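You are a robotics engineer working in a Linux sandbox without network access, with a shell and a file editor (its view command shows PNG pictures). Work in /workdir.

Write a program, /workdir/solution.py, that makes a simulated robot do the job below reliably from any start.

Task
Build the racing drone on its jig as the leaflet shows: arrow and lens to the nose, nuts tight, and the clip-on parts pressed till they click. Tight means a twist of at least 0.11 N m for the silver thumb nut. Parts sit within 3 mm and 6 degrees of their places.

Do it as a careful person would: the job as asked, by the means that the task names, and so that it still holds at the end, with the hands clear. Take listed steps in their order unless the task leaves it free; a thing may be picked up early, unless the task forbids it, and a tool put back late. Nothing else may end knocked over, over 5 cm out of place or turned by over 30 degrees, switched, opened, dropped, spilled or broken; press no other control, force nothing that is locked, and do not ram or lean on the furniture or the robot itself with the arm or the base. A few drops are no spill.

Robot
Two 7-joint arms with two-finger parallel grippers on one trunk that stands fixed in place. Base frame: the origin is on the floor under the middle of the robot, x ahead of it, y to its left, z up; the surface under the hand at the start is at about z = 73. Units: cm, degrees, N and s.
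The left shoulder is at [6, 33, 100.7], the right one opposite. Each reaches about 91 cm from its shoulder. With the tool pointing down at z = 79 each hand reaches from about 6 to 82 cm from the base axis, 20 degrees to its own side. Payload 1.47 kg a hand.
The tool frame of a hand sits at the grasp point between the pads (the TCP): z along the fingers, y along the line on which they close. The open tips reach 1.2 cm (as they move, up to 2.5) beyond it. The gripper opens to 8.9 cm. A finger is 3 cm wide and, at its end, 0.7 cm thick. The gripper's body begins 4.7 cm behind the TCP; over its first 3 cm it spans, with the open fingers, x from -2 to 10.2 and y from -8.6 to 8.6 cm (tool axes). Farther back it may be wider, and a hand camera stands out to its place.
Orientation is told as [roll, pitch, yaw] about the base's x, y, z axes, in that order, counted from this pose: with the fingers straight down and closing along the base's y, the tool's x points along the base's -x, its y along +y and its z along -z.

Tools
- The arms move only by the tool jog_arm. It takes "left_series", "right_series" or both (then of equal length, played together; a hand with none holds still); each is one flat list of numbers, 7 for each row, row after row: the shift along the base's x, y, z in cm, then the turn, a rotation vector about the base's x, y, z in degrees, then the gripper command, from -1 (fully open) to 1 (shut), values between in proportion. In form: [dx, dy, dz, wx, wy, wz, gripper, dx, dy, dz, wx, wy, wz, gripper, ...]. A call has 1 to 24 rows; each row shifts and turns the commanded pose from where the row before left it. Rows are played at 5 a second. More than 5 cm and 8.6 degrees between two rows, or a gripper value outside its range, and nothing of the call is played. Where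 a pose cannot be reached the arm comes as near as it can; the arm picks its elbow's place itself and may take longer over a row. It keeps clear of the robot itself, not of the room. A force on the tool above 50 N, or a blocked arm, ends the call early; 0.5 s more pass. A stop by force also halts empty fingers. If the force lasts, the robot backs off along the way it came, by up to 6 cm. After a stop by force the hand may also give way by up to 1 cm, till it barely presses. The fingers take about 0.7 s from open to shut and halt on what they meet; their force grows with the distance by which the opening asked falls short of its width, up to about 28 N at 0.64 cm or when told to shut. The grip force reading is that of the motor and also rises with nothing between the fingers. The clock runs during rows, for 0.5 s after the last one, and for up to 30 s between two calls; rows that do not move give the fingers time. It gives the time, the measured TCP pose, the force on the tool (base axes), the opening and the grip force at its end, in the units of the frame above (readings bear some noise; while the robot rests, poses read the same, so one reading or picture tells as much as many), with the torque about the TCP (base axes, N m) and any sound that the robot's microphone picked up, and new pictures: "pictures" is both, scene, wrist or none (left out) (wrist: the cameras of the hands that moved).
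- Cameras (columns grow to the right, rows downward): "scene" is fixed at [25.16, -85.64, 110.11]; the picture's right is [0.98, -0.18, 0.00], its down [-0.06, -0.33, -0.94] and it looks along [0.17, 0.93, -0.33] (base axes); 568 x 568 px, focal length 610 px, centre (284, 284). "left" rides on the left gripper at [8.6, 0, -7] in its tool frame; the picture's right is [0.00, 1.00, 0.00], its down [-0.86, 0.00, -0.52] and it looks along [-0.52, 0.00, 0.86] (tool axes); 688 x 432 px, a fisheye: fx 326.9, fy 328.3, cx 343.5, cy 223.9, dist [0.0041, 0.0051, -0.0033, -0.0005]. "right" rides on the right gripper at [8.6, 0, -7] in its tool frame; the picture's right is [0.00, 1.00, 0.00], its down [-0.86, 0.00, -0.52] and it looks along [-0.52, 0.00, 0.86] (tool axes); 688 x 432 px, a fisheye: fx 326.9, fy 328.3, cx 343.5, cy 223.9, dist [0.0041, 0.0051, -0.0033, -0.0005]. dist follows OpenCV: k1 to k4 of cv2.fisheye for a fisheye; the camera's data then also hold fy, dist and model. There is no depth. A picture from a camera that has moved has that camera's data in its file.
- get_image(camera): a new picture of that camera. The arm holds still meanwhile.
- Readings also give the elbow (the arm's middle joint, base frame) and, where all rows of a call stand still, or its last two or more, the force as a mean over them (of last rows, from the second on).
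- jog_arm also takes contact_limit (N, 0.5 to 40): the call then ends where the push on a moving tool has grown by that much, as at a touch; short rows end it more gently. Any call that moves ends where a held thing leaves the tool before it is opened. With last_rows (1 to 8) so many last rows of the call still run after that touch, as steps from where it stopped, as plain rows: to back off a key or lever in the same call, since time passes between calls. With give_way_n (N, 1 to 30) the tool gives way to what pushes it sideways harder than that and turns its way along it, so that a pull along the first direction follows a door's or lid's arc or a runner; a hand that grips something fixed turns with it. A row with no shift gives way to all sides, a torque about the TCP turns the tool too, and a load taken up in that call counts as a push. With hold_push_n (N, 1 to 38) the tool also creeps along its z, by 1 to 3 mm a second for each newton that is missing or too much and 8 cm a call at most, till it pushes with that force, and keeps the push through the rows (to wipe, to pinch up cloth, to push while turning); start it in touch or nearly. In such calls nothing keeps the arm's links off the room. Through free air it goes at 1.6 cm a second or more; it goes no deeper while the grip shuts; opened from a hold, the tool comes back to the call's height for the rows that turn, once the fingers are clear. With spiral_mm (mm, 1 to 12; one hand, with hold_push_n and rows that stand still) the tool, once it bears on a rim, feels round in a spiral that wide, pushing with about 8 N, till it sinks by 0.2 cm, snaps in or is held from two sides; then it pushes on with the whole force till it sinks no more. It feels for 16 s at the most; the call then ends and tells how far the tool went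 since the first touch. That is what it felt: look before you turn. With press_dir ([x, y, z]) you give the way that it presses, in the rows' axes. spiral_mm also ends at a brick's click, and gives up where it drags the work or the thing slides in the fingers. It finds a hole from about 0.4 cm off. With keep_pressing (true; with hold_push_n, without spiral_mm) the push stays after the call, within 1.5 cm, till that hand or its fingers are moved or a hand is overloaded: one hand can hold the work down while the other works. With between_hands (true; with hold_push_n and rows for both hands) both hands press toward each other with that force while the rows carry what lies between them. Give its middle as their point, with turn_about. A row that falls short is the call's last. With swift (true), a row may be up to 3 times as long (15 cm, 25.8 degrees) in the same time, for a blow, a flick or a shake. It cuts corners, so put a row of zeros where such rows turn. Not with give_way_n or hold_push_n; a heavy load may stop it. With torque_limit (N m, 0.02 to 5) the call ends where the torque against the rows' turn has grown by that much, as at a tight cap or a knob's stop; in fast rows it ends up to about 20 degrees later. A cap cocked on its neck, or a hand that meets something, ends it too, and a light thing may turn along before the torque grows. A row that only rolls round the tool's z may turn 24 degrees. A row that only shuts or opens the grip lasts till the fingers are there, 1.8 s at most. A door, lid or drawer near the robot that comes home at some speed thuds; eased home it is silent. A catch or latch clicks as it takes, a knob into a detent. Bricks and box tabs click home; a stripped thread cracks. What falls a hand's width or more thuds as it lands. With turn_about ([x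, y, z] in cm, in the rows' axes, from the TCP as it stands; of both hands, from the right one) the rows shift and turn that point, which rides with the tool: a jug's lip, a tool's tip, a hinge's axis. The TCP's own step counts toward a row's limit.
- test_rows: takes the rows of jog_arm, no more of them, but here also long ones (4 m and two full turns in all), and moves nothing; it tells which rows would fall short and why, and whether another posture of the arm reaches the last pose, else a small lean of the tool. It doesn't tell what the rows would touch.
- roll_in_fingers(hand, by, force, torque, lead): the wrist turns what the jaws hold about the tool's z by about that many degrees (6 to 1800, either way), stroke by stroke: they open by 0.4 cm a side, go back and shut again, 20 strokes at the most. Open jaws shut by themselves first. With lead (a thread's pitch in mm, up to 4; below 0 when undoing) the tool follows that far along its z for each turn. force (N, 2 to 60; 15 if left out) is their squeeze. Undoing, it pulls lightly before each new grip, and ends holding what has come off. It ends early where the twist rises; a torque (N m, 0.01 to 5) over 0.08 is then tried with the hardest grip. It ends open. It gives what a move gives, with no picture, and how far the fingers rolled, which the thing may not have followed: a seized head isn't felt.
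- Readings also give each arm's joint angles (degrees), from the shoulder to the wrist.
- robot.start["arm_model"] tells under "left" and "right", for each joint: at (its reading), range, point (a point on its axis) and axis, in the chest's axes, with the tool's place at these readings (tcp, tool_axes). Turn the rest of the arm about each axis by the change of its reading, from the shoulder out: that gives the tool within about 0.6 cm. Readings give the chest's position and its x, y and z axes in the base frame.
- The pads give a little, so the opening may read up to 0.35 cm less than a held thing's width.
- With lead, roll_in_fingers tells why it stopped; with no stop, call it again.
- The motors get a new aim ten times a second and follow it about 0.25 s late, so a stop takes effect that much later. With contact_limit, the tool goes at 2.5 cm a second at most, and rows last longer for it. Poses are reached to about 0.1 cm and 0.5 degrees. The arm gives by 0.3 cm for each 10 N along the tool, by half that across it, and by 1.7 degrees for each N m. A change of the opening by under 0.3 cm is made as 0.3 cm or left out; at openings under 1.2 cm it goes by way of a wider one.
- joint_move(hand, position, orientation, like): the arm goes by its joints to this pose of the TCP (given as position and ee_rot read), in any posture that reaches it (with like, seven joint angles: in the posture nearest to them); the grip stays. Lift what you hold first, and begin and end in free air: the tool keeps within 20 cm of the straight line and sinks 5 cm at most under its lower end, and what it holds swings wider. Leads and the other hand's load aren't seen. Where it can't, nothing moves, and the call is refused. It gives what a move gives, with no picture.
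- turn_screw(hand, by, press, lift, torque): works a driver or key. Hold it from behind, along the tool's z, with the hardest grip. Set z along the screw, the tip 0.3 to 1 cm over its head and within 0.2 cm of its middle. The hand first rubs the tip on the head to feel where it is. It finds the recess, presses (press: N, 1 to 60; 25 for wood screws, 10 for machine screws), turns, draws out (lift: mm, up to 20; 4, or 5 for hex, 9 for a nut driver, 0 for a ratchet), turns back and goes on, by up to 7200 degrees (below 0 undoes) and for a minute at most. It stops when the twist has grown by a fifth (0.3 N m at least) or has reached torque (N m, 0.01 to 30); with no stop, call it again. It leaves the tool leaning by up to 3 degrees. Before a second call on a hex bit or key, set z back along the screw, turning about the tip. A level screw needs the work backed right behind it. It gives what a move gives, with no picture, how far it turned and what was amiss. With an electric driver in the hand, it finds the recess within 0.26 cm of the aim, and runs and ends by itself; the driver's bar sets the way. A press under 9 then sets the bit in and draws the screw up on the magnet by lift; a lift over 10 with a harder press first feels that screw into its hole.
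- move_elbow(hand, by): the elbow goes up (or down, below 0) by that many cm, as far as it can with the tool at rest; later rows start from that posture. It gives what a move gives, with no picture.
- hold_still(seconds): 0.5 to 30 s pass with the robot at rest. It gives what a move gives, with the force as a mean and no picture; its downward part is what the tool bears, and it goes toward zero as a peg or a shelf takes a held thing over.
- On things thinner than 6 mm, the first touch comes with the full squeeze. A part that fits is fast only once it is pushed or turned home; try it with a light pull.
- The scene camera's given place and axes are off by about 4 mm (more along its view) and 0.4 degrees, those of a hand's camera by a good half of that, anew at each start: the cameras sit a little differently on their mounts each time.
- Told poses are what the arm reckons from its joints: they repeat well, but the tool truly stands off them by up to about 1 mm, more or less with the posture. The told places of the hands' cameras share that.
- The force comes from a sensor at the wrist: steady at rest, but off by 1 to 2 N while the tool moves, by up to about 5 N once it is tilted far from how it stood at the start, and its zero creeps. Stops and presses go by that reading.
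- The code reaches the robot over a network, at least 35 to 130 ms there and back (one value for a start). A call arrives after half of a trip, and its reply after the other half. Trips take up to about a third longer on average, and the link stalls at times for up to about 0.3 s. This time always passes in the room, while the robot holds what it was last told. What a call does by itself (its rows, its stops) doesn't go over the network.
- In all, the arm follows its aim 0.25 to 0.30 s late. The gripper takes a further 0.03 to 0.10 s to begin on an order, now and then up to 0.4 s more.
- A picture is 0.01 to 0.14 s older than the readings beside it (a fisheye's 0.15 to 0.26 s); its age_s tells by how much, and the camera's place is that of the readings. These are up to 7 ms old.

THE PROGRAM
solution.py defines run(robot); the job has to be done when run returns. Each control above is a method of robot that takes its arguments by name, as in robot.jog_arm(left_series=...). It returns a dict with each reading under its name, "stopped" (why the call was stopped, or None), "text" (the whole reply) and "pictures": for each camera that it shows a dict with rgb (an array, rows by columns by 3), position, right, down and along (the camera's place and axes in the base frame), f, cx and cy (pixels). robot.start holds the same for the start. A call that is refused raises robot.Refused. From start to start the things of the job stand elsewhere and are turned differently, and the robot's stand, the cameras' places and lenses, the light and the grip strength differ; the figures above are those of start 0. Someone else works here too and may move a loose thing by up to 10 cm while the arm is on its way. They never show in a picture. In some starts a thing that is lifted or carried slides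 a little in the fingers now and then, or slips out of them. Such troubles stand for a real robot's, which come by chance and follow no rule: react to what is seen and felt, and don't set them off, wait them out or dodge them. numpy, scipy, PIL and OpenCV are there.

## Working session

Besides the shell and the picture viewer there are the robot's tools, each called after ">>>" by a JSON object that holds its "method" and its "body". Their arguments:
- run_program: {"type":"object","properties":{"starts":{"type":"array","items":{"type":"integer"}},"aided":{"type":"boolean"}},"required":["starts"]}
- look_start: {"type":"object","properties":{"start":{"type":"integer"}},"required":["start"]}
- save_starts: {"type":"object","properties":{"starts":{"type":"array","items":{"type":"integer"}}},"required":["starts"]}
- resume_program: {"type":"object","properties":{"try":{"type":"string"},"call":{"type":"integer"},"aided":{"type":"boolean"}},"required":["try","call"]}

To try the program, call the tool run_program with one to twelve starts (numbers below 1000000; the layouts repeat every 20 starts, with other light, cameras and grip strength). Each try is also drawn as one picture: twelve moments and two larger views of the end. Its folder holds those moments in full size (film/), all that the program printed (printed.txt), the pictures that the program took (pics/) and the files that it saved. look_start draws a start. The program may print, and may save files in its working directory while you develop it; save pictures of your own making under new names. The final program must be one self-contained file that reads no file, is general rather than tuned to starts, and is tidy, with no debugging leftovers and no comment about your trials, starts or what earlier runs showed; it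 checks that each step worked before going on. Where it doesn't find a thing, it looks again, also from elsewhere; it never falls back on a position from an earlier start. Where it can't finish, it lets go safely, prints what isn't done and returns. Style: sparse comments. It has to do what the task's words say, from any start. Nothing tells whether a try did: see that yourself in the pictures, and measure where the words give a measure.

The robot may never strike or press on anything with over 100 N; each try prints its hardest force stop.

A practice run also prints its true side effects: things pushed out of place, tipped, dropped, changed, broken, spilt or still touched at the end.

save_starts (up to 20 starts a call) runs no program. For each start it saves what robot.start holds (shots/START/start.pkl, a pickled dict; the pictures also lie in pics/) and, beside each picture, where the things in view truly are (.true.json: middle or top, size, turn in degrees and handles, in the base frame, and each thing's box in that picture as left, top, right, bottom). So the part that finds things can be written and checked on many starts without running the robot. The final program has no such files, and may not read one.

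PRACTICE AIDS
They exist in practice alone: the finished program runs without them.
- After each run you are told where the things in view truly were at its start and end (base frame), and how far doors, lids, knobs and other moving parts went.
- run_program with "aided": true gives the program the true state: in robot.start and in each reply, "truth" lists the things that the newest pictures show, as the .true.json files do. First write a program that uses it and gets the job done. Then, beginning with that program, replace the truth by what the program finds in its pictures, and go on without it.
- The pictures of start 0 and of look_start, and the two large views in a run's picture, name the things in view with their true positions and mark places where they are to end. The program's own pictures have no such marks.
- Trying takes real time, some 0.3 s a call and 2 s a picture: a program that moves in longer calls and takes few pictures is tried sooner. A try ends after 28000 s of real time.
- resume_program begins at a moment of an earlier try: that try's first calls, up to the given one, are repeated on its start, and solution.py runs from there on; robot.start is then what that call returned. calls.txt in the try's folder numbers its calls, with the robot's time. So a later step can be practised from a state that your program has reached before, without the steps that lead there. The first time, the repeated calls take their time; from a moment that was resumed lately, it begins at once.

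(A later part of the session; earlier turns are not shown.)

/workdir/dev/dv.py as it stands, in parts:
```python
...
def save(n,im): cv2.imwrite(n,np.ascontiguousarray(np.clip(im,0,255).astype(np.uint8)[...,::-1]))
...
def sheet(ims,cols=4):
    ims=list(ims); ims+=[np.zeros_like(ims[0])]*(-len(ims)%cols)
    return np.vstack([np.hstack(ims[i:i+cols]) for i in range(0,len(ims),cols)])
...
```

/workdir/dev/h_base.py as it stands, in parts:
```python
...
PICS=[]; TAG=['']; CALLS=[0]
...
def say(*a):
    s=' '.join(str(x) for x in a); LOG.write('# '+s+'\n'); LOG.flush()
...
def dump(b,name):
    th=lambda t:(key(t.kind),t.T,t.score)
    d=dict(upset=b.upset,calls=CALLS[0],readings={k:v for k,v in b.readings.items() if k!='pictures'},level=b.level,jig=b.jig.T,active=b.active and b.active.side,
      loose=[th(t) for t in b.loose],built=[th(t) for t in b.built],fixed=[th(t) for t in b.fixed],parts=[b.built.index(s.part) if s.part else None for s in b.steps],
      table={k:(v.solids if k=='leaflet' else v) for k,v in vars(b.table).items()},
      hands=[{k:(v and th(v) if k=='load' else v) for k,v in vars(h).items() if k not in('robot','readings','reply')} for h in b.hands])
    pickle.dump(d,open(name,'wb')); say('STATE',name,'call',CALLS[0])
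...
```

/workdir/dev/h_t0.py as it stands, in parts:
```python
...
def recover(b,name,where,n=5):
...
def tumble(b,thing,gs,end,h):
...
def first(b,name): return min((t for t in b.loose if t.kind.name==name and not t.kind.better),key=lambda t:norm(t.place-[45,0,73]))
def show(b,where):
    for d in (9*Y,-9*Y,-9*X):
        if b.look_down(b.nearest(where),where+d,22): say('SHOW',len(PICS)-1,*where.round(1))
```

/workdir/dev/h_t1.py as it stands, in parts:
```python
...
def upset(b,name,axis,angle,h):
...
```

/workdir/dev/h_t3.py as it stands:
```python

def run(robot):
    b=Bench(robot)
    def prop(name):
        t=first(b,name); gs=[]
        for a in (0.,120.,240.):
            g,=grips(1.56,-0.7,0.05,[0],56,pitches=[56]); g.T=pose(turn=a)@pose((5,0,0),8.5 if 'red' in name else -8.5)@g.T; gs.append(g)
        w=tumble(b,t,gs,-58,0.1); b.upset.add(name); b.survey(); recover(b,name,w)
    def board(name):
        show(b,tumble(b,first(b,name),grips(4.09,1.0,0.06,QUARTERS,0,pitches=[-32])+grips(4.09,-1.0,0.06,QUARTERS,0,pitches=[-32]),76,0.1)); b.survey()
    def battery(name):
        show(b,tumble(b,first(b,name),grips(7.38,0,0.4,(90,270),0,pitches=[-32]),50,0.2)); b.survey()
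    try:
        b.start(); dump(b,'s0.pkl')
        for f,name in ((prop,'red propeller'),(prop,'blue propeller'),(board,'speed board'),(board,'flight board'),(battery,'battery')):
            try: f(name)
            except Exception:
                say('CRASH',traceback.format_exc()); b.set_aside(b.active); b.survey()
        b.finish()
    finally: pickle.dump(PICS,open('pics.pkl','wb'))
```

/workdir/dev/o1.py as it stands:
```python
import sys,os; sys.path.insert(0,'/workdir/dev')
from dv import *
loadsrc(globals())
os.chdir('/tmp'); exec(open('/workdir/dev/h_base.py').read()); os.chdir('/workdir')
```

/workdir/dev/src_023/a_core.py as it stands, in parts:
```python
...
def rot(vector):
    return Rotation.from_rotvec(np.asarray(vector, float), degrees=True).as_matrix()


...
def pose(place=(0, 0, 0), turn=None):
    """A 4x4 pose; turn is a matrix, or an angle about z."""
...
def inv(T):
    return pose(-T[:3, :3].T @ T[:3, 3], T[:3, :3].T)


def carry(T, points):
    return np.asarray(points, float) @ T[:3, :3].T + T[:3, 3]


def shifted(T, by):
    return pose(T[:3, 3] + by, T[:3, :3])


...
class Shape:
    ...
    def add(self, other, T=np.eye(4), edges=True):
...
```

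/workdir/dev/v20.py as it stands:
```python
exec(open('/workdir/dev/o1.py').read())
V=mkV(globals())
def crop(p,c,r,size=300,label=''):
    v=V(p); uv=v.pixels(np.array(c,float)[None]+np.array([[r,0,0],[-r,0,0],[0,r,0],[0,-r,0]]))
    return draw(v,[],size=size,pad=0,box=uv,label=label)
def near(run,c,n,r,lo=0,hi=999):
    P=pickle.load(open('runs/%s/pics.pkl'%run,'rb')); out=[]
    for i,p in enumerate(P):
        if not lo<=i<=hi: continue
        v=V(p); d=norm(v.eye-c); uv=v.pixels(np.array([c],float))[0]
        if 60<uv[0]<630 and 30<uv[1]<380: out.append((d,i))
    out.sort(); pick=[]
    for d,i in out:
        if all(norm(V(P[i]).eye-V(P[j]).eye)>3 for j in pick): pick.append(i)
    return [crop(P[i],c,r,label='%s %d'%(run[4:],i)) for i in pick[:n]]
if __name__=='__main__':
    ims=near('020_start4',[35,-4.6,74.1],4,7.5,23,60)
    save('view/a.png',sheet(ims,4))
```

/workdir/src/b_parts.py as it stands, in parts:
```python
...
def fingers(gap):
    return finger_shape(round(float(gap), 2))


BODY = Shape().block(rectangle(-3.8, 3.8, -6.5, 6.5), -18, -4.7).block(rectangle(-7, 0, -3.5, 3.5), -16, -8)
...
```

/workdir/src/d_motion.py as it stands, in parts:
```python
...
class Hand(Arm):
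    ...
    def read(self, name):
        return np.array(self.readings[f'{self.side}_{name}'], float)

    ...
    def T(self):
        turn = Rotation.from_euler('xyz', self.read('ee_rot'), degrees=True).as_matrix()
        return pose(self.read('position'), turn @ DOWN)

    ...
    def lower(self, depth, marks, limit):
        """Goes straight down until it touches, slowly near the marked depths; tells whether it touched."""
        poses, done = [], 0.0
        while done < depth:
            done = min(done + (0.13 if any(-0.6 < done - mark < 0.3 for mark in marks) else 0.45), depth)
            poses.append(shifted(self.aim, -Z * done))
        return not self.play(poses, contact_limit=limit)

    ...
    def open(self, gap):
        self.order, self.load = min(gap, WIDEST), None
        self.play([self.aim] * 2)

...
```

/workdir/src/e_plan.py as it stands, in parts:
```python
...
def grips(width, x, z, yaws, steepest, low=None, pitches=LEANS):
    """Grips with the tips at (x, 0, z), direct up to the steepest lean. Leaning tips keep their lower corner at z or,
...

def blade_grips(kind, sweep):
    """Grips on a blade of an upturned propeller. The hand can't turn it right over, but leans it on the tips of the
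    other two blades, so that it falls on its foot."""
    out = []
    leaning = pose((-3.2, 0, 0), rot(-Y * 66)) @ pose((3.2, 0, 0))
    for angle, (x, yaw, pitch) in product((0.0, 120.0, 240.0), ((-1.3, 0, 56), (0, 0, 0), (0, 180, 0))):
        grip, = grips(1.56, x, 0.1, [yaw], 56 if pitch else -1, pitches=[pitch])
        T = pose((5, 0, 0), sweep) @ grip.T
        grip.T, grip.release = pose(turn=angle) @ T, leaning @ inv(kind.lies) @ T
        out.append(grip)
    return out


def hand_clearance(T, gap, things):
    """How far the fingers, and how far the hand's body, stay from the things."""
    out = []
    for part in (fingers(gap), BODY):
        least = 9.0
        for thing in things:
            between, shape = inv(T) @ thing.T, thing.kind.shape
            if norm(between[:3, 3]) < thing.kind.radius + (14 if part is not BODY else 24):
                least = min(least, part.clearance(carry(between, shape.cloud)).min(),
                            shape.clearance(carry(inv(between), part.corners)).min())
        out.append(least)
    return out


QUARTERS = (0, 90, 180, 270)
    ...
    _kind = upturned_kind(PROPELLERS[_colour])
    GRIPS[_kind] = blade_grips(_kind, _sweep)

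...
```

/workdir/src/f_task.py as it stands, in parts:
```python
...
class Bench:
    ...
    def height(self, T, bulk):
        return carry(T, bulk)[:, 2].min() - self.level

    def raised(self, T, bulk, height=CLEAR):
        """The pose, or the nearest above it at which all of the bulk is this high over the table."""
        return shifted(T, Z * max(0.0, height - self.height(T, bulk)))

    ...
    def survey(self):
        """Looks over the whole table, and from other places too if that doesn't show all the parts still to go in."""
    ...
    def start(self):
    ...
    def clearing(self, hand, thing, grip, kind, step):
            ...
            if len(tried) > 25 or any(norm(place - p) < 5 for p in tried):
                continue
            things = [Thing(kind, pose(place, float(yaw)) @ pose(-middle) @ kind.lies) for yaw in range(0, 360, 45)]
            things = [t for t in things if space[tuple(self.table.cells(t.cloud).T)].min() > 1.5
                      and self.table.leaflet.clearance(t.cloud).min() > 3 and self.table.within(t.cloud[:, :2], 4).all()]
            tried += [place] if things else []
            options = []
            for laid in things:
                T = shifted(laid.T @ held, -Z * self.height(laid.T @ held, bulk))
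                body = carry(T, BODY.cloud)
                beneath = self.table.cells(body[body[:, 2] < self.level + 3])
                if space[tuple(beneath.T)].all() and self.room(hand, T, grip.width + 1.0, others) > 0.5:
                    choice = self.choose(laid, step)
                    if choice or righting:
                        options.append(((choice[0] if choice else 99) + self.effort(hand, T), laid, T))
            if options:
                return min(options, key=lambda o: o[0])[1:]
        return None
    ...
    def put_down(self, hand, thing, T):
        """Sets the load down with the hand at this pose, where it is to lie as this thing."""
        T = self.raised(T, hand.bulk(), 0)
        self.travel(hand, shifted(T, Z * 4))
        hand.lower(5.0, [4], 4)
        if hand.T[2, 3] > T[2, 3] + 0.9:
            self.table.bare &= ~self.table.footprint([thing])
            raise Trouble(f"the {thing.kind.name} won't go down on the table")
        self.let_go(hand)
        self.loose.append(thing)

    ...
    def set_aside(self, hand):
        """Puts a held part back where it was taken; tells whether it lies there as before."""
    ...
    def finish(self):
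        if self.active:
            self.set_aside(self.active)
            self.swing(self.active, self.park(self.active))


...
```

>>> {"method": "run_program", "body": {"starts": [2,16], "aided": true}}

```text
start 2: the program ran to its end; ended at 492 s after 276 calls; force stops 0; side effects: none; picture: runs/028_start2/film.png
truly, at the start (base frame, cm): red motor arm middle [26.4, 17.0, 74.5], turned -64.0 degrees; blue motor arm middle [25.1, -20.7, 74.5], turned -79.0 degrees; red motor arm middle [28.5, 33.2, 74.5], turned 87.0 degrees; blue motor arm middle [34.3, -15.5, 74.5], turned -92.0 degrees; gold clamp plate middle [52.1, 26.6, 74.3], turned -68.0 degrees; green speed board middle [41.4, 29.9, 73.4], turned -108.0 degrees; purple flight board middle [35.3, 19.0, 73.4], turned -32.0 degrees; drone top deck middle [45.8, -14.9, 74.7], turned 89.0 degrees; orange camera pod middle [34.4, 36.6, 74.3], turned -15.0 degrees; green antenna mount middle [25.9, -4.1, 73.9], turned -138.0 degrees; silver thumb nut middle [35.2, -25.0, 73.6], turned -179.0 degrees; silver thumb nut middle [47.7, 15.4, 73.6], turned 157.0 degrees; silver thumb nut middle [25.4, -11.3, 73.6], turned 163.0 degrees; silver thumb nut middle [61.1, -7.8, 73.6], turned -17.0 degrees; yellow clip-in battery middle [60.4, 11.5, 74.6], turned 9.0 degrees; red quick-release propeller middle [35.6, 51.6, 73.8], turned 106.0 degrees
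truly, at the end (base frame, cm): red motor arm middle [26.4, 17.0, 74.5], turned -64.0 degrees; blue motor arm middle [25.1, -20.7, 74.5], turned -79.0 degrees; red motor arm middle [28.5, 33.2, 74.5], turned 87.0 degrees; blue motor arm middle [34.3, -15.5, 74.5], turned -92.0 degrees; gold clamp plate middle [52.1, 26.6, 74.3], turned -68.0 degrees; green speed board middle [41.4, 30.0, 73.4], turned -107.0 degrees; purple flight board middle [35.4, 19.1, 73.4], turned -32.0 degrees; drone top deck middle [45.8, -14.9, 74.7], turned 89.0 degrees; orange camera pod middle [34.4, 36.6, 74.3], turned -15.0 degrees; green antenna mount middle [25.9, -4.1, 73.9], turned -138.0 degrees; silver thumb nut middle [35.2, -25.0, 73.6], turned -179.0 degrees; silver thumb nut middle [47.7, 15.4, 73.6], turned 157.0 degrees; silver thumb nut middle [25.4, -11.3, 73.6], turned 163.0 degrees; silver thumb nut middle [61.1, -7.8, 73.6], turned -17.0 degrees; yellow clip-in battery middle [48.9, 38.9, 74.4], turned 127.0 degrees; red quick-release propeller middle [35.6, 51.6, 73.8], turned 106.0 degrees

start 16: the program ran to its end; ended at 768 s after 459 calls; force stops 0; side effects: none; picture: runs/028_start16/film.png
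truly, at the start (base frame, cm): red motor arm middle [33.8, 35.1, 74.5], turned -95.0 degrees; blue motor arm middle [29.6, -13.4, 74.5], turned 55.0 degrees; red motor arm middle [37.9, 22.4, 74.5], turned -161.0 degrees; blue motor arm middle [37.6, -3.5, 74.5], turned -178.0 degrees; gold clamp plate middle [49.4, 26.9, 74.3], turned -102.0 degrees; green speed board middle [46.3, 38.4, 73.4], turned -57.0 degrees; purple flight board middle [55.2, 39.4, 73.4], turned -17.0 degrees; drone top deck middle [42.1, -12.4, 74.7], turned 50.0 degrees; orange camera pod middle [22.5, 9.5, 74.3], turned -40.0 degrees; green antenna mount middle [58.8, 17.1, 73.9], turned 42.0 degrees; silver thumb nut middle [28.9, 9.4, 73.6], turned 105.0 degrees; silver thumb nut middle [29.8, 5.4, 73.6], turned 61.0 degrees; silver thumb nut middle [58.4, 8.1, 73.6], turned 2.0 degrees; silver thumb nut middle [48.1, -20.6, 73.6], turned 115.0 degrees; yellow clip-in battery middle [54.4, -14.7, 74.6], turned -7.0 degrees; red quick-release propeller middle [32.8, 50.4, 73.8], turned 47.0 degrees
truly, at the end (base frame, cm): red motor arm middle [33.8, 35.1, 74.5], turned -95.0 degrees; blue motor arm middle [29.6, -13.4, 74.5], turned 55.0 degrees; red motor arm middle [37.9, 22.4, 74.5], turned -161.0 degrees; blue motor arm middle [37.6, -3.5, 74.5], turned -178.0 degrees; gold clamp plate middle [49.4, 26.9, 74.3], turned -102.0 degrees; green speed board middle [46.4, 38.3, 73.4], turned -56.0 degrees; purple flight board middle [38.3, 47.1, 73.4], turned -135.0 degrees; drone top deck middle [42.1, -12.4, 74.7], turned 50.0 degrees; orange camera pod middle [22.5, 9.5, 74.3], turned -40.0 degrees; green antenna mount middle [58.8, 17.1, 73.9], turned 42.0 degrees; silver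 thumb nut middle [28.9, 9.4, 73.6], turned 105.0 degrees; silver thumb nut middle [29.8, 5.4, 73.6], turned 61.0 degrees; silver thumb nut middle [58.4, 8.1, 73.6], turned 2.0 degrees; silver thumb nut middle [48.1, -20.6, 73.6], turned 115.0 degrees; yellow clip-in battery middle [44.0, -28.3, 74.4], turned 135.0 degrees; red quick-release propeller middle [44.2, 61.4, 73.8], turned 36.0 degrees
```

```bash
cd /workdir && for s in 2 16; do echo == $s; grep -A1 "^# CRASH" runs/028_start$s/log.txt | head -0; grep "^# \(UPSET\|NOW\|fetch\|TROUBLE\|NO \|NOT\|SHOW\|grip\|load\|touch\)\|^Trouble\|Error" runs/028_start$s/log.txt | cut -c1-150; done
```

```text
== 2
# touch -0.02 [ 0.02 -0.    0.07  0.18 -0.1   0.01]
# grip gap 1.39 [-0.07  0.03 -0.   -0.18  0.07 -0.22]
# load sup 0.77/245 [-0.   -0.06  0.   -0.38 -0.12  1.1 ] sup 0.77/246 [ 0.01 -0.06 -0.01 -0.45 -0.25  1.07]
# UPSET red propeller 56 -58 [49.2  54.5  82.01] drop 0.1
# NOW red propeller#1 True
AttributeError: 'NoneType' object has no attribute 'T'
# touch 0.01 [ 0.01 -0.08 -0.   -0.2   0.   -0.07]
# grip gap 1.39 [-0.05  0.01 -0.01  0.06 -0.16  0.12]
# load sup 0.73/247 [-0.01 -0.02 -0.    0.32 -0.08 -1.42] sup 0.76/247 [ 0.01 -0.01 -0.02  0.37 -0.24 -1.46]
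# UPSET blue propeller 56 -58 [ 46.8  -28.1   82.01] drop 0.1
# NOW blue propeller#1 True
AttributeError: 'NoneType' object has no attribute 'T'
# touch -0.09 [ 0.03 -0.1   0.09  0.06  0.2   0.09]
# grip gap 7.39 [ 0.05  0.01  0.02 -0.2   0.    0.11]
# load sup 0.97/97 [-0.07  0.01  0.03 -0.13  0.71 -0.07] sup 0.99/98 [-0.19 -0.04  0.15 -0.22  0.04 -0.19]
# UPSET battery -32 50 [48.12 39.48 75.85] drop 0.1
# SHOW 79 49.2 38.4 73.0
# SHOW 80 49.2 38.4 73.0
# SHOW 81 49.2 38.4 73.0
== 16
# touch -0.09 [-0.07 -0.17  0.06 -0.08  0.    0.12]
# grip gap 1.40 [ 0.04  0.05 -0.04  0.06  0.01  0.04]
# load sup 0.69/247 [ 0.05 -0.05 -0.   -0.44  0.13  2.37] sup 0.67/247 [ 0.07 -0.06 -0.05 -0.75  0.2   2.05]
# UPSET red propeller 56 -58 [43.7  60.   82.05] drop -0.0
# NOW red propeller#1 True
AttributeError: 'NoneType' object has no attribute 'T'
# touch -0.04 [-0.06  0.02 -0.01 -0.11  0.    0.21]
# grip gap 1.40 [-0.    0.02 -0.02 -0.1  -0.13  0.12]
# load sup 0.75/246 [ 0.02  0.07 -0.    0.37 -0.05 -1.45] sup 0.75/246 [ 0.04  0.07 -0.02  0.49 -0.24 -1.4 ]
# UPSET blue propeller 56 -58 [ 50.4  -46.8   82.05] drop -0.0
# NOW blue propeller#1 True
AttributeError: 'NoneType' object has no attribute 'T'
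# touch -0.05 [ 0.06  0.01  0.03 -0.06 -0.2  -0.1 ]
# grip gap 4.08 [ 0.02  0.   -0.02 -0.    0.2  -0.22]
# load sup 0.65/275 [-0.02 -0.   -0.   -0.03  0.06 -0.02] sup 0.64/275 [-0.02 -0.   -0.01 -0.03  0.12 -0.03]
# UPSET flight board -32 76 [38.23 46.97 79.08] drop 4.6
# SHOW 129 39.6 45.6 73.0
# SHOW 130 39.6 45.6 73.0
# SHOW 131 39.6 45.6 73.0
# touch -0.02 [ 0.13 -0.02 -0.06 -0.22  0.   -0.18]
# grip gap 7.44 [-0.01  0.11 -0.02  0.   -0.08 -0.17]
# load sup 0.68/99 [ 0.12 -0.01  0.01  0.03 -0.03 -0.27] sup 0.46/144 [-0.01  0.02 -0.13 -0.05 -4.42  0.11]
# UPSET battery -32 50 [ 43.32 -27.72  75.9 ] drop 0.2
# SHOW 152 44.4 -28.8 73.0
# SHOW 153 44.4 -28.8 73.0
# SHOW 154 44.4 -28.8 73.0
```

```bash
cd /workdir && cat > dev/v29.py <<'EOF'
exec(open('/workdir/dev/v20.py').read().split("if __name__")[0])
ims=[]
for run in sys.argv[1:]:
    P=pickle.load(open('runs/%s/pics.pkl'%run,'rb'))
    for l in open('runs/%s/log.txt'%run):
        if l.startswith('# SHOW'):
            w=l.split(); ims.append(crop(P[int(w[2])],np.array(w[3:6],float)+[0,0,1],6,300,run[9:]+' '+w[2]))
save('view/a.png',sheet(ims,3))
EOF
python dev/v29.py 028_start2 028_start16; grep "truth.*\(battery\|board\)" runs/028_start*/log.txt | sort | uniq -c | sort -rn | head -5
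```

```text
     21 runs/028_start16/log.txt:  truth yellow clip-in battery [44.0, -28.3, 74.4] yaw 135.0 tilt 90
     21 runs/028_start16/log.txt:  truth purple flight board [38.3, 47.1, 73.4] yaw -135.0 tilt 180
     11 runs/028_start2/log.txt:  truth yellow clip-in battery [48.9, 38.9, 74.4] yaw 127.0 tilt 90
```

View /workdir/view/a.png

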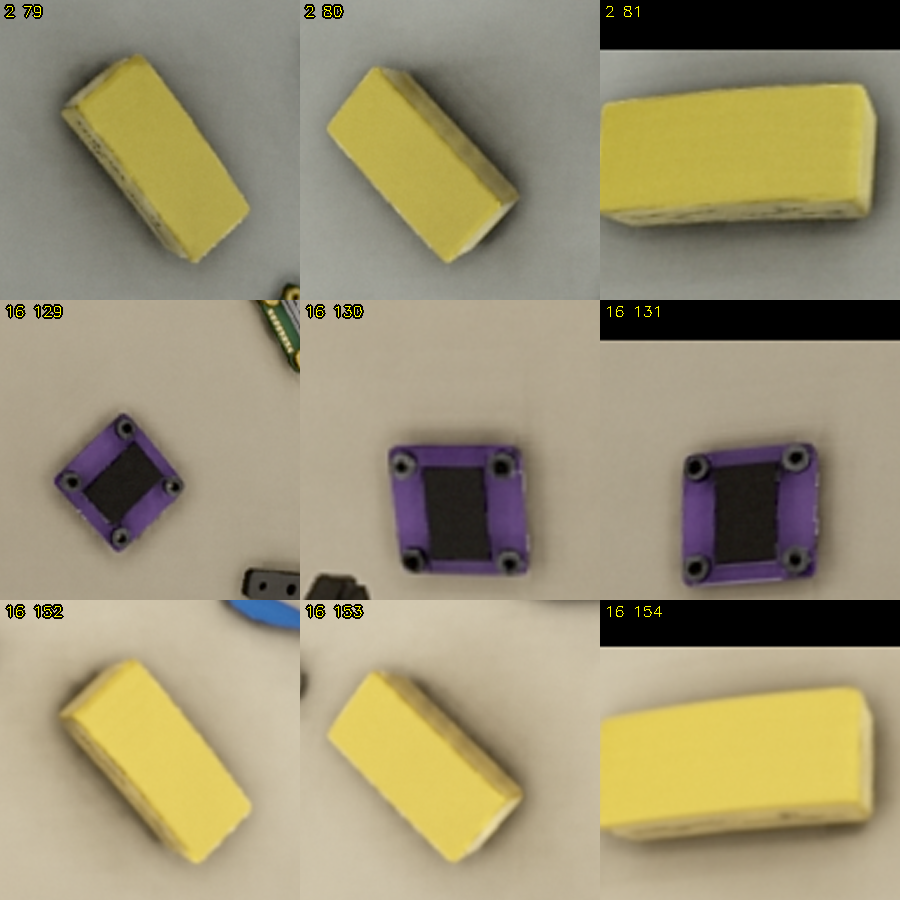

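```bash
cd /workdir && grep -n "^# \(CRASH\|spot\|NO\|survey\|UPSET\)\|Error\|Trouble" runs/028_start2/log.txt | cut -c1-170 | sed -n 12,40p; grep -c test_rows runs/028_start2/calls.txt
```

```text
270:# survey 19 of 19 8
273:# spot blue propeller#1 score 1.00 sup 0.94 [ 46.56 -28.75  72.98] 15.0 blue propeller:0.46/1.00 1:0.94/1.00
274:# NOW blue propeller#1 True
275:# CRASH Traceback (most recent call last):
297:AttributeError: 'NoneType' object has no attribute 'T'
340:# survey 19 of 19 8
344:# spot speed board score 1.01 sup 0.61 [41.38 29.88 72.98] 162.2
347:# CRASH Traceback (most recent call last):
358:    raise Trouble('the fingers met something')
359:<run_path>.Trouble: the fingers met something
401:# survey 19 of 19 8
405:# spot flight board score 0.99 sup 0.73 [35.24 19.05 72.98] -122.1
408:# CRASH Traceback (most recent call last):
419:    raise Trouble('the fingers met something')
420:<run_path>.Trouble: the fingers met something
462:# survey 19 of 19 8
466:# spot battery score 0.57 sup 0.87 [60.34 11.54 72.98] 99.1
475:# UPSET battery -32 50 [48.12 39.48 75.85] drop 0.1
543:# survey 19 of 19 8
5
```

```bash
cd /workdir && sed -n '344,346p;405,407p' runs/028_start2/log.txt | cut -c1-220; grep -A3 "spot speed\|spot flight" runs/028_start16/log.txt | cut -c1-220; python - <<'EOF'
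exec(open('/workdir/dev/o1.py').read())
for x in (1.0,-1.0):
    g=grips(4.09,x,0.06,[0],0,pitches=[-32])[0]; print(g.T[:3,3],carry(g.T,BODY.corners)[:,2].min(),carry(g.T,fingers(5.09).corners)[:,2].min())
EOF
```

```text
# spot speed board score 1.01 sup 0.61 [41.38 29.88 72.98] 162.2
177 left jog_arm {'left_series': 5, 'contact_limit': 8} -> [40.78 31.34 79.9 ] [   0.   -31.8 -108.1] F[ 0.  -0.2  0.4] M[ 0.09 -0.01  0.  ] gap 5.09 
178 left jog_arm {'left_series': 10, 'contact_limit': 3} -> [40.8  31.35 76.44] [   0.1  -31.7 -108.1] F[-0.2  0.   1.8] M[ 0.07 -0.02 -0.01] gap 5.09 stopped in row 10 (left hand): TOUCH
# spot flight board score 0.99 sup 0.73 [35.24 19.05 72.98] -122.1
203 left jog_arm {'left_series': 5, 'contact_limit': 8} -> [35.76 17.5  79.9 ] [ -0.2 -32.  148. ] F[0.  0.  0.4] M[ 0.02 -0.04  0.01] gap 5.09 
204 left jog_arm {'left_series': 10, 'contact_limit': 3} -> [35.74 17.55 76.44] [ -0.4 -32.  148.1] F[0.  0.1 1.2] M[ 0.01 -0.01  0.02] gap 5.09 stopped in row 10 (left hand): TOUCH
# spot speed board score 0.95 sup 0.57 [46.19 38.38 73.02] 32.9
281 left jog_arm {'left_series': 5, 'contact_limit': 8} -> [47.71 37.85 79.97] [  0.1 -32.1 122.8] F[ 0.5 -1.7 -0.3] M[ 0.22  0.1  -0.02] gap 5.08 
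282 left jog_arm {'left_series': 10, 'contact_limit': 3} -> [47.69 37.92 76.44] [  0.2 -32.1 122.8] F[ 0.4 -1.7 -0.1] M[ 0.22  0.08 -0.03] gap 5.08 stopped in row 10 (left hand): TOUCH
# CRASH Traceback (most recent call last):
--
# spot flight board score 0.97 sup 0.81 [55.18 39.34 73.02] -107.3
327 left jog_arm {'left_series': 5, 'contact_limit': 8} -> [55.23 39.6  79.98] [   0.   -32.2 -107.6] F[ 0.4 -0.1  3.2] M[ 0.22  0.   -0.02] gap 5.08 
328 left jog_arm {'left_series': 14, 'contact_limit': 3} -> [55.27 39.61 75.72] [   0.   -32.2 -107.2] F[ 0.4 -0.1  3.3] M[ 0.2   0.02 -0.04] gap 5.08 stopped in row 13 (left hand): TOUCH
# touch -0.05 [ 0.06  0.01  0.03 -0.06 -0.2  -0.1 ]
[-0.25  0.    2.85] 1.6473739602300224 0.10297151527751902
[-2.25  0.    2.85] 1.6473739602300224 0.10297151527751902
```

```bash
cd /workdir && python - <<'EOF'
def sub(f,a,b,n=1):
    s=open(f).read(); assert s.count(a)>=1,(f,a); open(f,'w').write(s.replace(a,b) if n==0 else s.replace(a,b,n))
s=open('src/e_plan.py').read()
a,b=s.index('def blade_grips'),s.index('def hand_clearance')
s=s[:a]+'''def flipping_grips(kind, width, near, far, sides):
    """Grips on a flat part that lies upside down, with the finger tips about the near end, for each of its sides.
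    The hand can't turn it right over, but leans it on its far end, from where it falls the right way up."""
    out = []
    leaning = pose((far, 0, 0), rot(-Y * (66 if far < -3 else 71))) @ pose((-far, 0, 0))
    for side, (x, yaw, pitch) in product(range(sides), ((-1.3, 0, 56), (0, 0, 0), (0, 180, 0))):
        grip, = grips(width, x, 0.06, [yaw], 56 if pitch else -1, pitches=[pitch])
        T = near @ grip.T
        grip.T, grip.release = pose(turn=360 * side / sides) @ T, leaning @ inv(kind.lies) @ T
        out.append(grip)
    return out


'''+s[b:]
s=s.replace('GRIPS[_kind] = blade_grips(_kind, _sweep)','GRIPS[_kind] = flipping_grips(_kind, 1.45, pose((5, 0, 0), _sweep), -3.2, 3)')
open('src/e_plan.py','w').write(s)
sub('src/f_task.py','''                T = shifted(laid.T @ held, -Z * self.height(laid.T @ held, bulk))
''','''                T = self.raised(shifted(laid.T @ held, -Z * self.height(laid.T @ held, bulk)), BODY.corners, 1.1)
''')
sub('src/f_task.py','''        hand.lower(5.0, [4], 4)
''','''        hand.lower(4 + min(1, self.height(T, BODY.corners) - 0.6), [4], 4)
''')
open('dev/h_t3.py','w').write('''
def run(robot):
    b=Bench(robot)
    for s in b.steps:
        if s.host: s.host=None; s.goals=[pose((0,0,7))@g for g in s.goals]
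    def prop(name):
        t=first(b,name); gs=[]
        for a in (0.,120.,240.):
            g,=grips(1.45,-0.7,0.05,[0],56,pitches=[56]); g.T=pose(turn=a)@pose((5,0,0),8.5 if 'red' in name else -8.5)@g.T; gs.append(g)
        w=tumble(b,t,gs,-58,0.1); b.upset.add(name); b.survey(); recover(b,name,w)
    def board(name):
        gs=[]
        for a in QUARTERS:
            g,=grips(4.09,0.26,0.06,[0],56,pitches=[56]); g.T=pose(turn=float(a))@g.T; gs.append(g)
        show(b,tumble(b,first(b,name),gs,-53,0.1)); b.survey()
    def deck(name):
        show(b,tumble(b,first(b,name),grips(5.49,0,1.6,(0,180),0,pitches=[56]),-66,0.2)); b.survey()
    try:
        b.start(); dump(b,'s0.pkl')
        for f,name in ((prop,'red propeller'),(prop,'blue propeller'),(board,'speed board'),(board,'flight board'),(deck,'deck')):
            try: f(name)
            except Exception:
                say('CRASH',traceback.format_exc()); b.set_aside(b.active); b.survey()
        b.finish()
    finally: pickle.dump(PICS,open('pics.pkl','wb'))
''')
EOF
python dev/build.py h_base.py h_t0.py h_t3.py
```

```text
2027 lines
```

>>> {"method": "run_program", "body": {"starts": [2,9], "aided": true}}

```text
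start 2: the program ran to its end; ended at 616 s after 333 calls; force stops 0; side effects: none; picture: runs/029_start2/film.png
truly, at the start (base frame, cm): red motor arm middle [26.4, 17.0, 74.5], turned -64.0 degrees; blue motor arm middle [25.1, -20.7, 74.5], turned -79.0 degrees; red motor arm middle [28.5, 33.2, 74.5], turned 87.0 degrees; blue motor arm middle [34.3, -15.5, 74.5], turned -92.0 degrees; gold clamp plate middle [52.1, 26.6, 74.3], turned -68.0 degrees; green speed board middle [41.4, 29.9, 73.4], turned -108.0 degrees; purple flight board middle [35.3, 19.0, 73.4], turned -32.0 degrees; drone top deck middle [45.8, -14.9, 74.7], turned 89.0 degrees; orange camera pod middle [34.4, 36.6, 74.3], turned -15.0 degrees; green antenna mount middle [25.9, -4.1, 73.9], turned -138.0 degrees; silver thumb nut middle [35.2, -25.0, 73.6], turned -179.0 degrees; silver thumb nut middle [47.7, 15.4, 73.6], turned 157.0 degrees; silver thumb nut middle [25.4, -11.3, 73.6], turned 163.0 degrees; silver thumb nut middle [61.1, -7.8, 73.6], turned -17.0 degrees; yellow clip-in battery middle [60.4, 11.5, 74.6], turned 9.0 degrees; red quick-release propeller middle [35.6, 51.6, 73.8], turned 106.0 degrees
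truly, at the end (base frame, cm): red motor arm middle [26.4, 17.0, 74.5], turned -64.0 degrees; blue motor arm middle [25.1, -20.7, 74.5], turned -79.0 degrees; red motor arm middle [28.5, 33.2, 74.5], turned 87.0 degrees; blue motor arm middle [34.3, -15.5, 74.5], turned -92.0 degrees; gold clamp plate middle [52.1, 26.6, 74.3], turned -68.0 degrees; green speed board middle [51.0, 50.4, 73.4], turned -47.0 degrees; purple flight board middle [41.1, 27.4, 73.4], turned 42.0 degrees; drone top deck middle [45.6, -14.9, 74.7], turned 89.0 degrees; orange camera pod middle [34.4, 36.6, 74.3], turned -15.0 degrees; green antenna mount middle [25.9, -4.1, 73.9], turned -138.0 degrees; silver thumb nut middle [35.2, -25.0, 73.6], turned -179.0 degrees; silver thumb nut middle [47.7, 15.4, 73.6], turned 157.0 degrees; silver thumb nut middle [25.4, -11.3, 73.6], turned 163.0 degrees; silver thumb nut middle [61.1, -7.8, 73.6], turned -17.0 degrees; yellow clip-in battery middle [60.4, 11.5, 74.6], turned 9.0 degrees; red quick-release propeller middle [35.6, 51.6, 73.8], turned 106.0 degrees

start 9: the program ran to its end; ended at 628 s after 336 calls; force stops 0; side effects: none; picture: runs/029_start9/film.png
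truly, at the start (base frame, cm): red motor arm middle [52.1, 32.4, 74.5], turned 69.0 degrees; blue motor arm middle [46.7, -8.4, 74.5], turned -109.0 degrees; red motor arm middle [47.8, 5.7, 74.5], turned 55.0 degrees; blue motor arm middle [53.6, -12.3, 74.5], turned -87.0 degrees; gold clamp plate middle [73.0, 29.0, 74.3], turned -93.0 degrees; green speed board middle [60.7, 26.8, 73.4], turned 65.0 degrees; purple flight board middle [80.8, 21.4, 73.4], turned 92.0 degrees; drone top deck middle [71.4, -10.5, 74.7], turned -88.0 degrees; orange camera pod middle [54.7, 21.8, 74.3], turned 8.0 degrees; green antenna mount middle [43.3, 31.2, 73.9], turned 52.0 degrees; silver thumb nut middle [63.3, -7.6, 73.6], turned -67.0 degrees; silver thumb nut middle [59.4, -15.8, 73.6], turned 159.0 degrees; silver thumb nut middle [61.7, -22.7, 73.6], turned 49.0 degrees; silver thumb nut middle [79.8, 1.4, 73.6], turned -75.0 degrees; yellow clip-in battery middle [80.0, 10.8, 74.6], turned 99.0 degrees; red quick-release propeller middle [53.3, 49.8, 73.8], turned -83.0 degrees
truly, at the end (base frame, cm): red motor arm middle [52.1, 32.4, 74.5], turned 69.0 degrees; blue motor arm middle [46.7, -8.4, 74.5], turned -109.0 degrees; red motor arm middle [47.8, 5.7, 74.5], turned 55.0 degrees; blue motor arm middle [53.6, -12.3, 74.5], turned -87.0 degrees; gold clamp plate middle [73.0, 29.0, 74.3], turned -93.0 degrees; green speed board middle [52.1, 45.5, 73.4], turned -8.0 degrees; purple flight board middle [49.9, 53.7, 73.4], turned 17.0 degrees; drone top deck middle [71.2, -10.5, 74.7], turned -88.0 degrees; orange camera pod middle [54.7, 21.8, 74.3], turned 8.0 degrees; green antenna mount middle [43.3, 31.2, 73.9], turned 52.0 degrees; silver thumb nut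 middle [63.3, -7.6, 73.6], turned -67.0 degrees; silver thumb nut middle [59.4, -15.8, 73.6], turned 159.0 degrees; silver thumb nut middle [61.7, -22.7, 73.6], turned 49.0 degrees; silver thumb nut middle [79.8, 1.4, 73.6], turned -75.0 degrees; yellow clip-in battery middle [80.0, 10.8, 74.6], turned 99.0 degrees; red quick-release propeller middle [60.9, 33.5, 73.8], turned -47.0 degrees
```

```bash
cd /workdir && for s in 2 9; do echo == $s; grep "^# \(UPSET\|NOW\|fetch\|TROUBLE\|NO \|NOT\|grip\)\|Trouble:\|Error" runs/029_start$s/log.txt | cut -c1-110; grep "truth.*\(deck\|board\)" runs/029_start$s/log.txt | sort -u | head -5; done; python dev/v29.py 029_start2 029_start9
```

```text
== 2
# grip gap 1.39 [-0.04  0.02 -0.02  0.03 -0.04 -0.07]
# UPSET red propeller 56 -58 [49.2  54.5  82.01] drop 0.0
# NOW red propeller#1 True
# fetch red propeller left 56 [48.52 55.51 72.99] [52.4  36.8  72.99] True
# grip gap 1.56 [ 0.02 -0.02  0.03  0.07 -0.09  0.3 ]
# NOW red propeller True
# grip gap 1.44 [-0.05  0.01 -0.01  0.04 -0.1  -0.13]
# UPSET blue propeller 56 -58 [ 46.8  -28.1   82.01] drop 0.1
# NOW blue propeller#1 True
# fetch blue propeller right 56 [ 46.93 -28.08  72.99] [ 52.4  -20.8   72.99] True
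# grip gap 1.56 [-0.02 -0.04 -0.01  0.07  0.09 -0.03]
# NOW blue propeller True
# grip gap 4.08 [-0.01  0.   -0.03  0.    0.   -0.13]
# UPSET speed board 56 -53 [50.33 51.67 79.52] drop 3.2
# grip gap 4.08 [-0.01 -0.06  0.06  0.11  0.    0.05]
# UPSET flight board 56 -53 [40.73 27.67 79.52] drop 3.2
<run_path>.Trouble: the fingers met something
  truth green speed board [51.0, 50.4, 73.4] yaw -47.0 tilt 180
  truth purple flight board [41.1, 27.4, 73.4] yaw 42.0 tilt 180
== 9
# NO GRIP, moving
# fetch red propeller left 0 [54.41 50.16 73.05] [58.8  33.6  73.05] False
# grip gap 1.32 [ 0.    0.01  0.04  0.17 -0.1   0.17]
# grip gap 1.40 [ 0.    0.02 -0.03 -0.01  0.24 -0.07]
# UPSET red propeller 56 -58 [50.4  44.4  82.08] drop 0.0
# NOW red propeller#1 True
# fetch red propeller left 56 [51.06 44.62 73.05] [62.   33.6  73.05] True
# grip gap 1.55 [ 0.02 -0.01 -0.    0.06  0.16 -0.05]
# NOW red propeller True
# grip gap 1.45 [-0.04  0.02 -0.02 -0.02  0.05 -0.12]
# UPSET blue propeller 56 -58 [ 49.2  -40.1   82.08] drop 0.1
# NOW blue propeller#1 True
# fetch blue propeller right 56 [ 49.07 -40.12  73.05] [ 52.4  -24.    73.05] True
# grip gap 1.55 [ 0.01 -0.05  0.01 -0.15  0.12 -0.16]
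# NOW blue propeller True
# grip gap 4.08 [ 0.04 -0.01 -0.03  0.1  -0.11 -0.07]
# UPSET speed board 56 -53 [50.8  45.6  79.58] drop 3.2
<run_path>.Trouble: the speed board slipped out of the fingers
# grip gap 4.08 [-0.03 -0.01  0.06 -0.11  0.2   0.04]
# UPSET flight board 56 -53 [50.33 54.07 79.58] drop 3.2
<run_path>.Trouble: the fingers met something
  truth green speed board [52.1, 45.5, 73.4] yaw -8.0 tilt 180
  truth purple flight board [49.9, 53.7, 73.4] yaw 17.0 tilt 180
```

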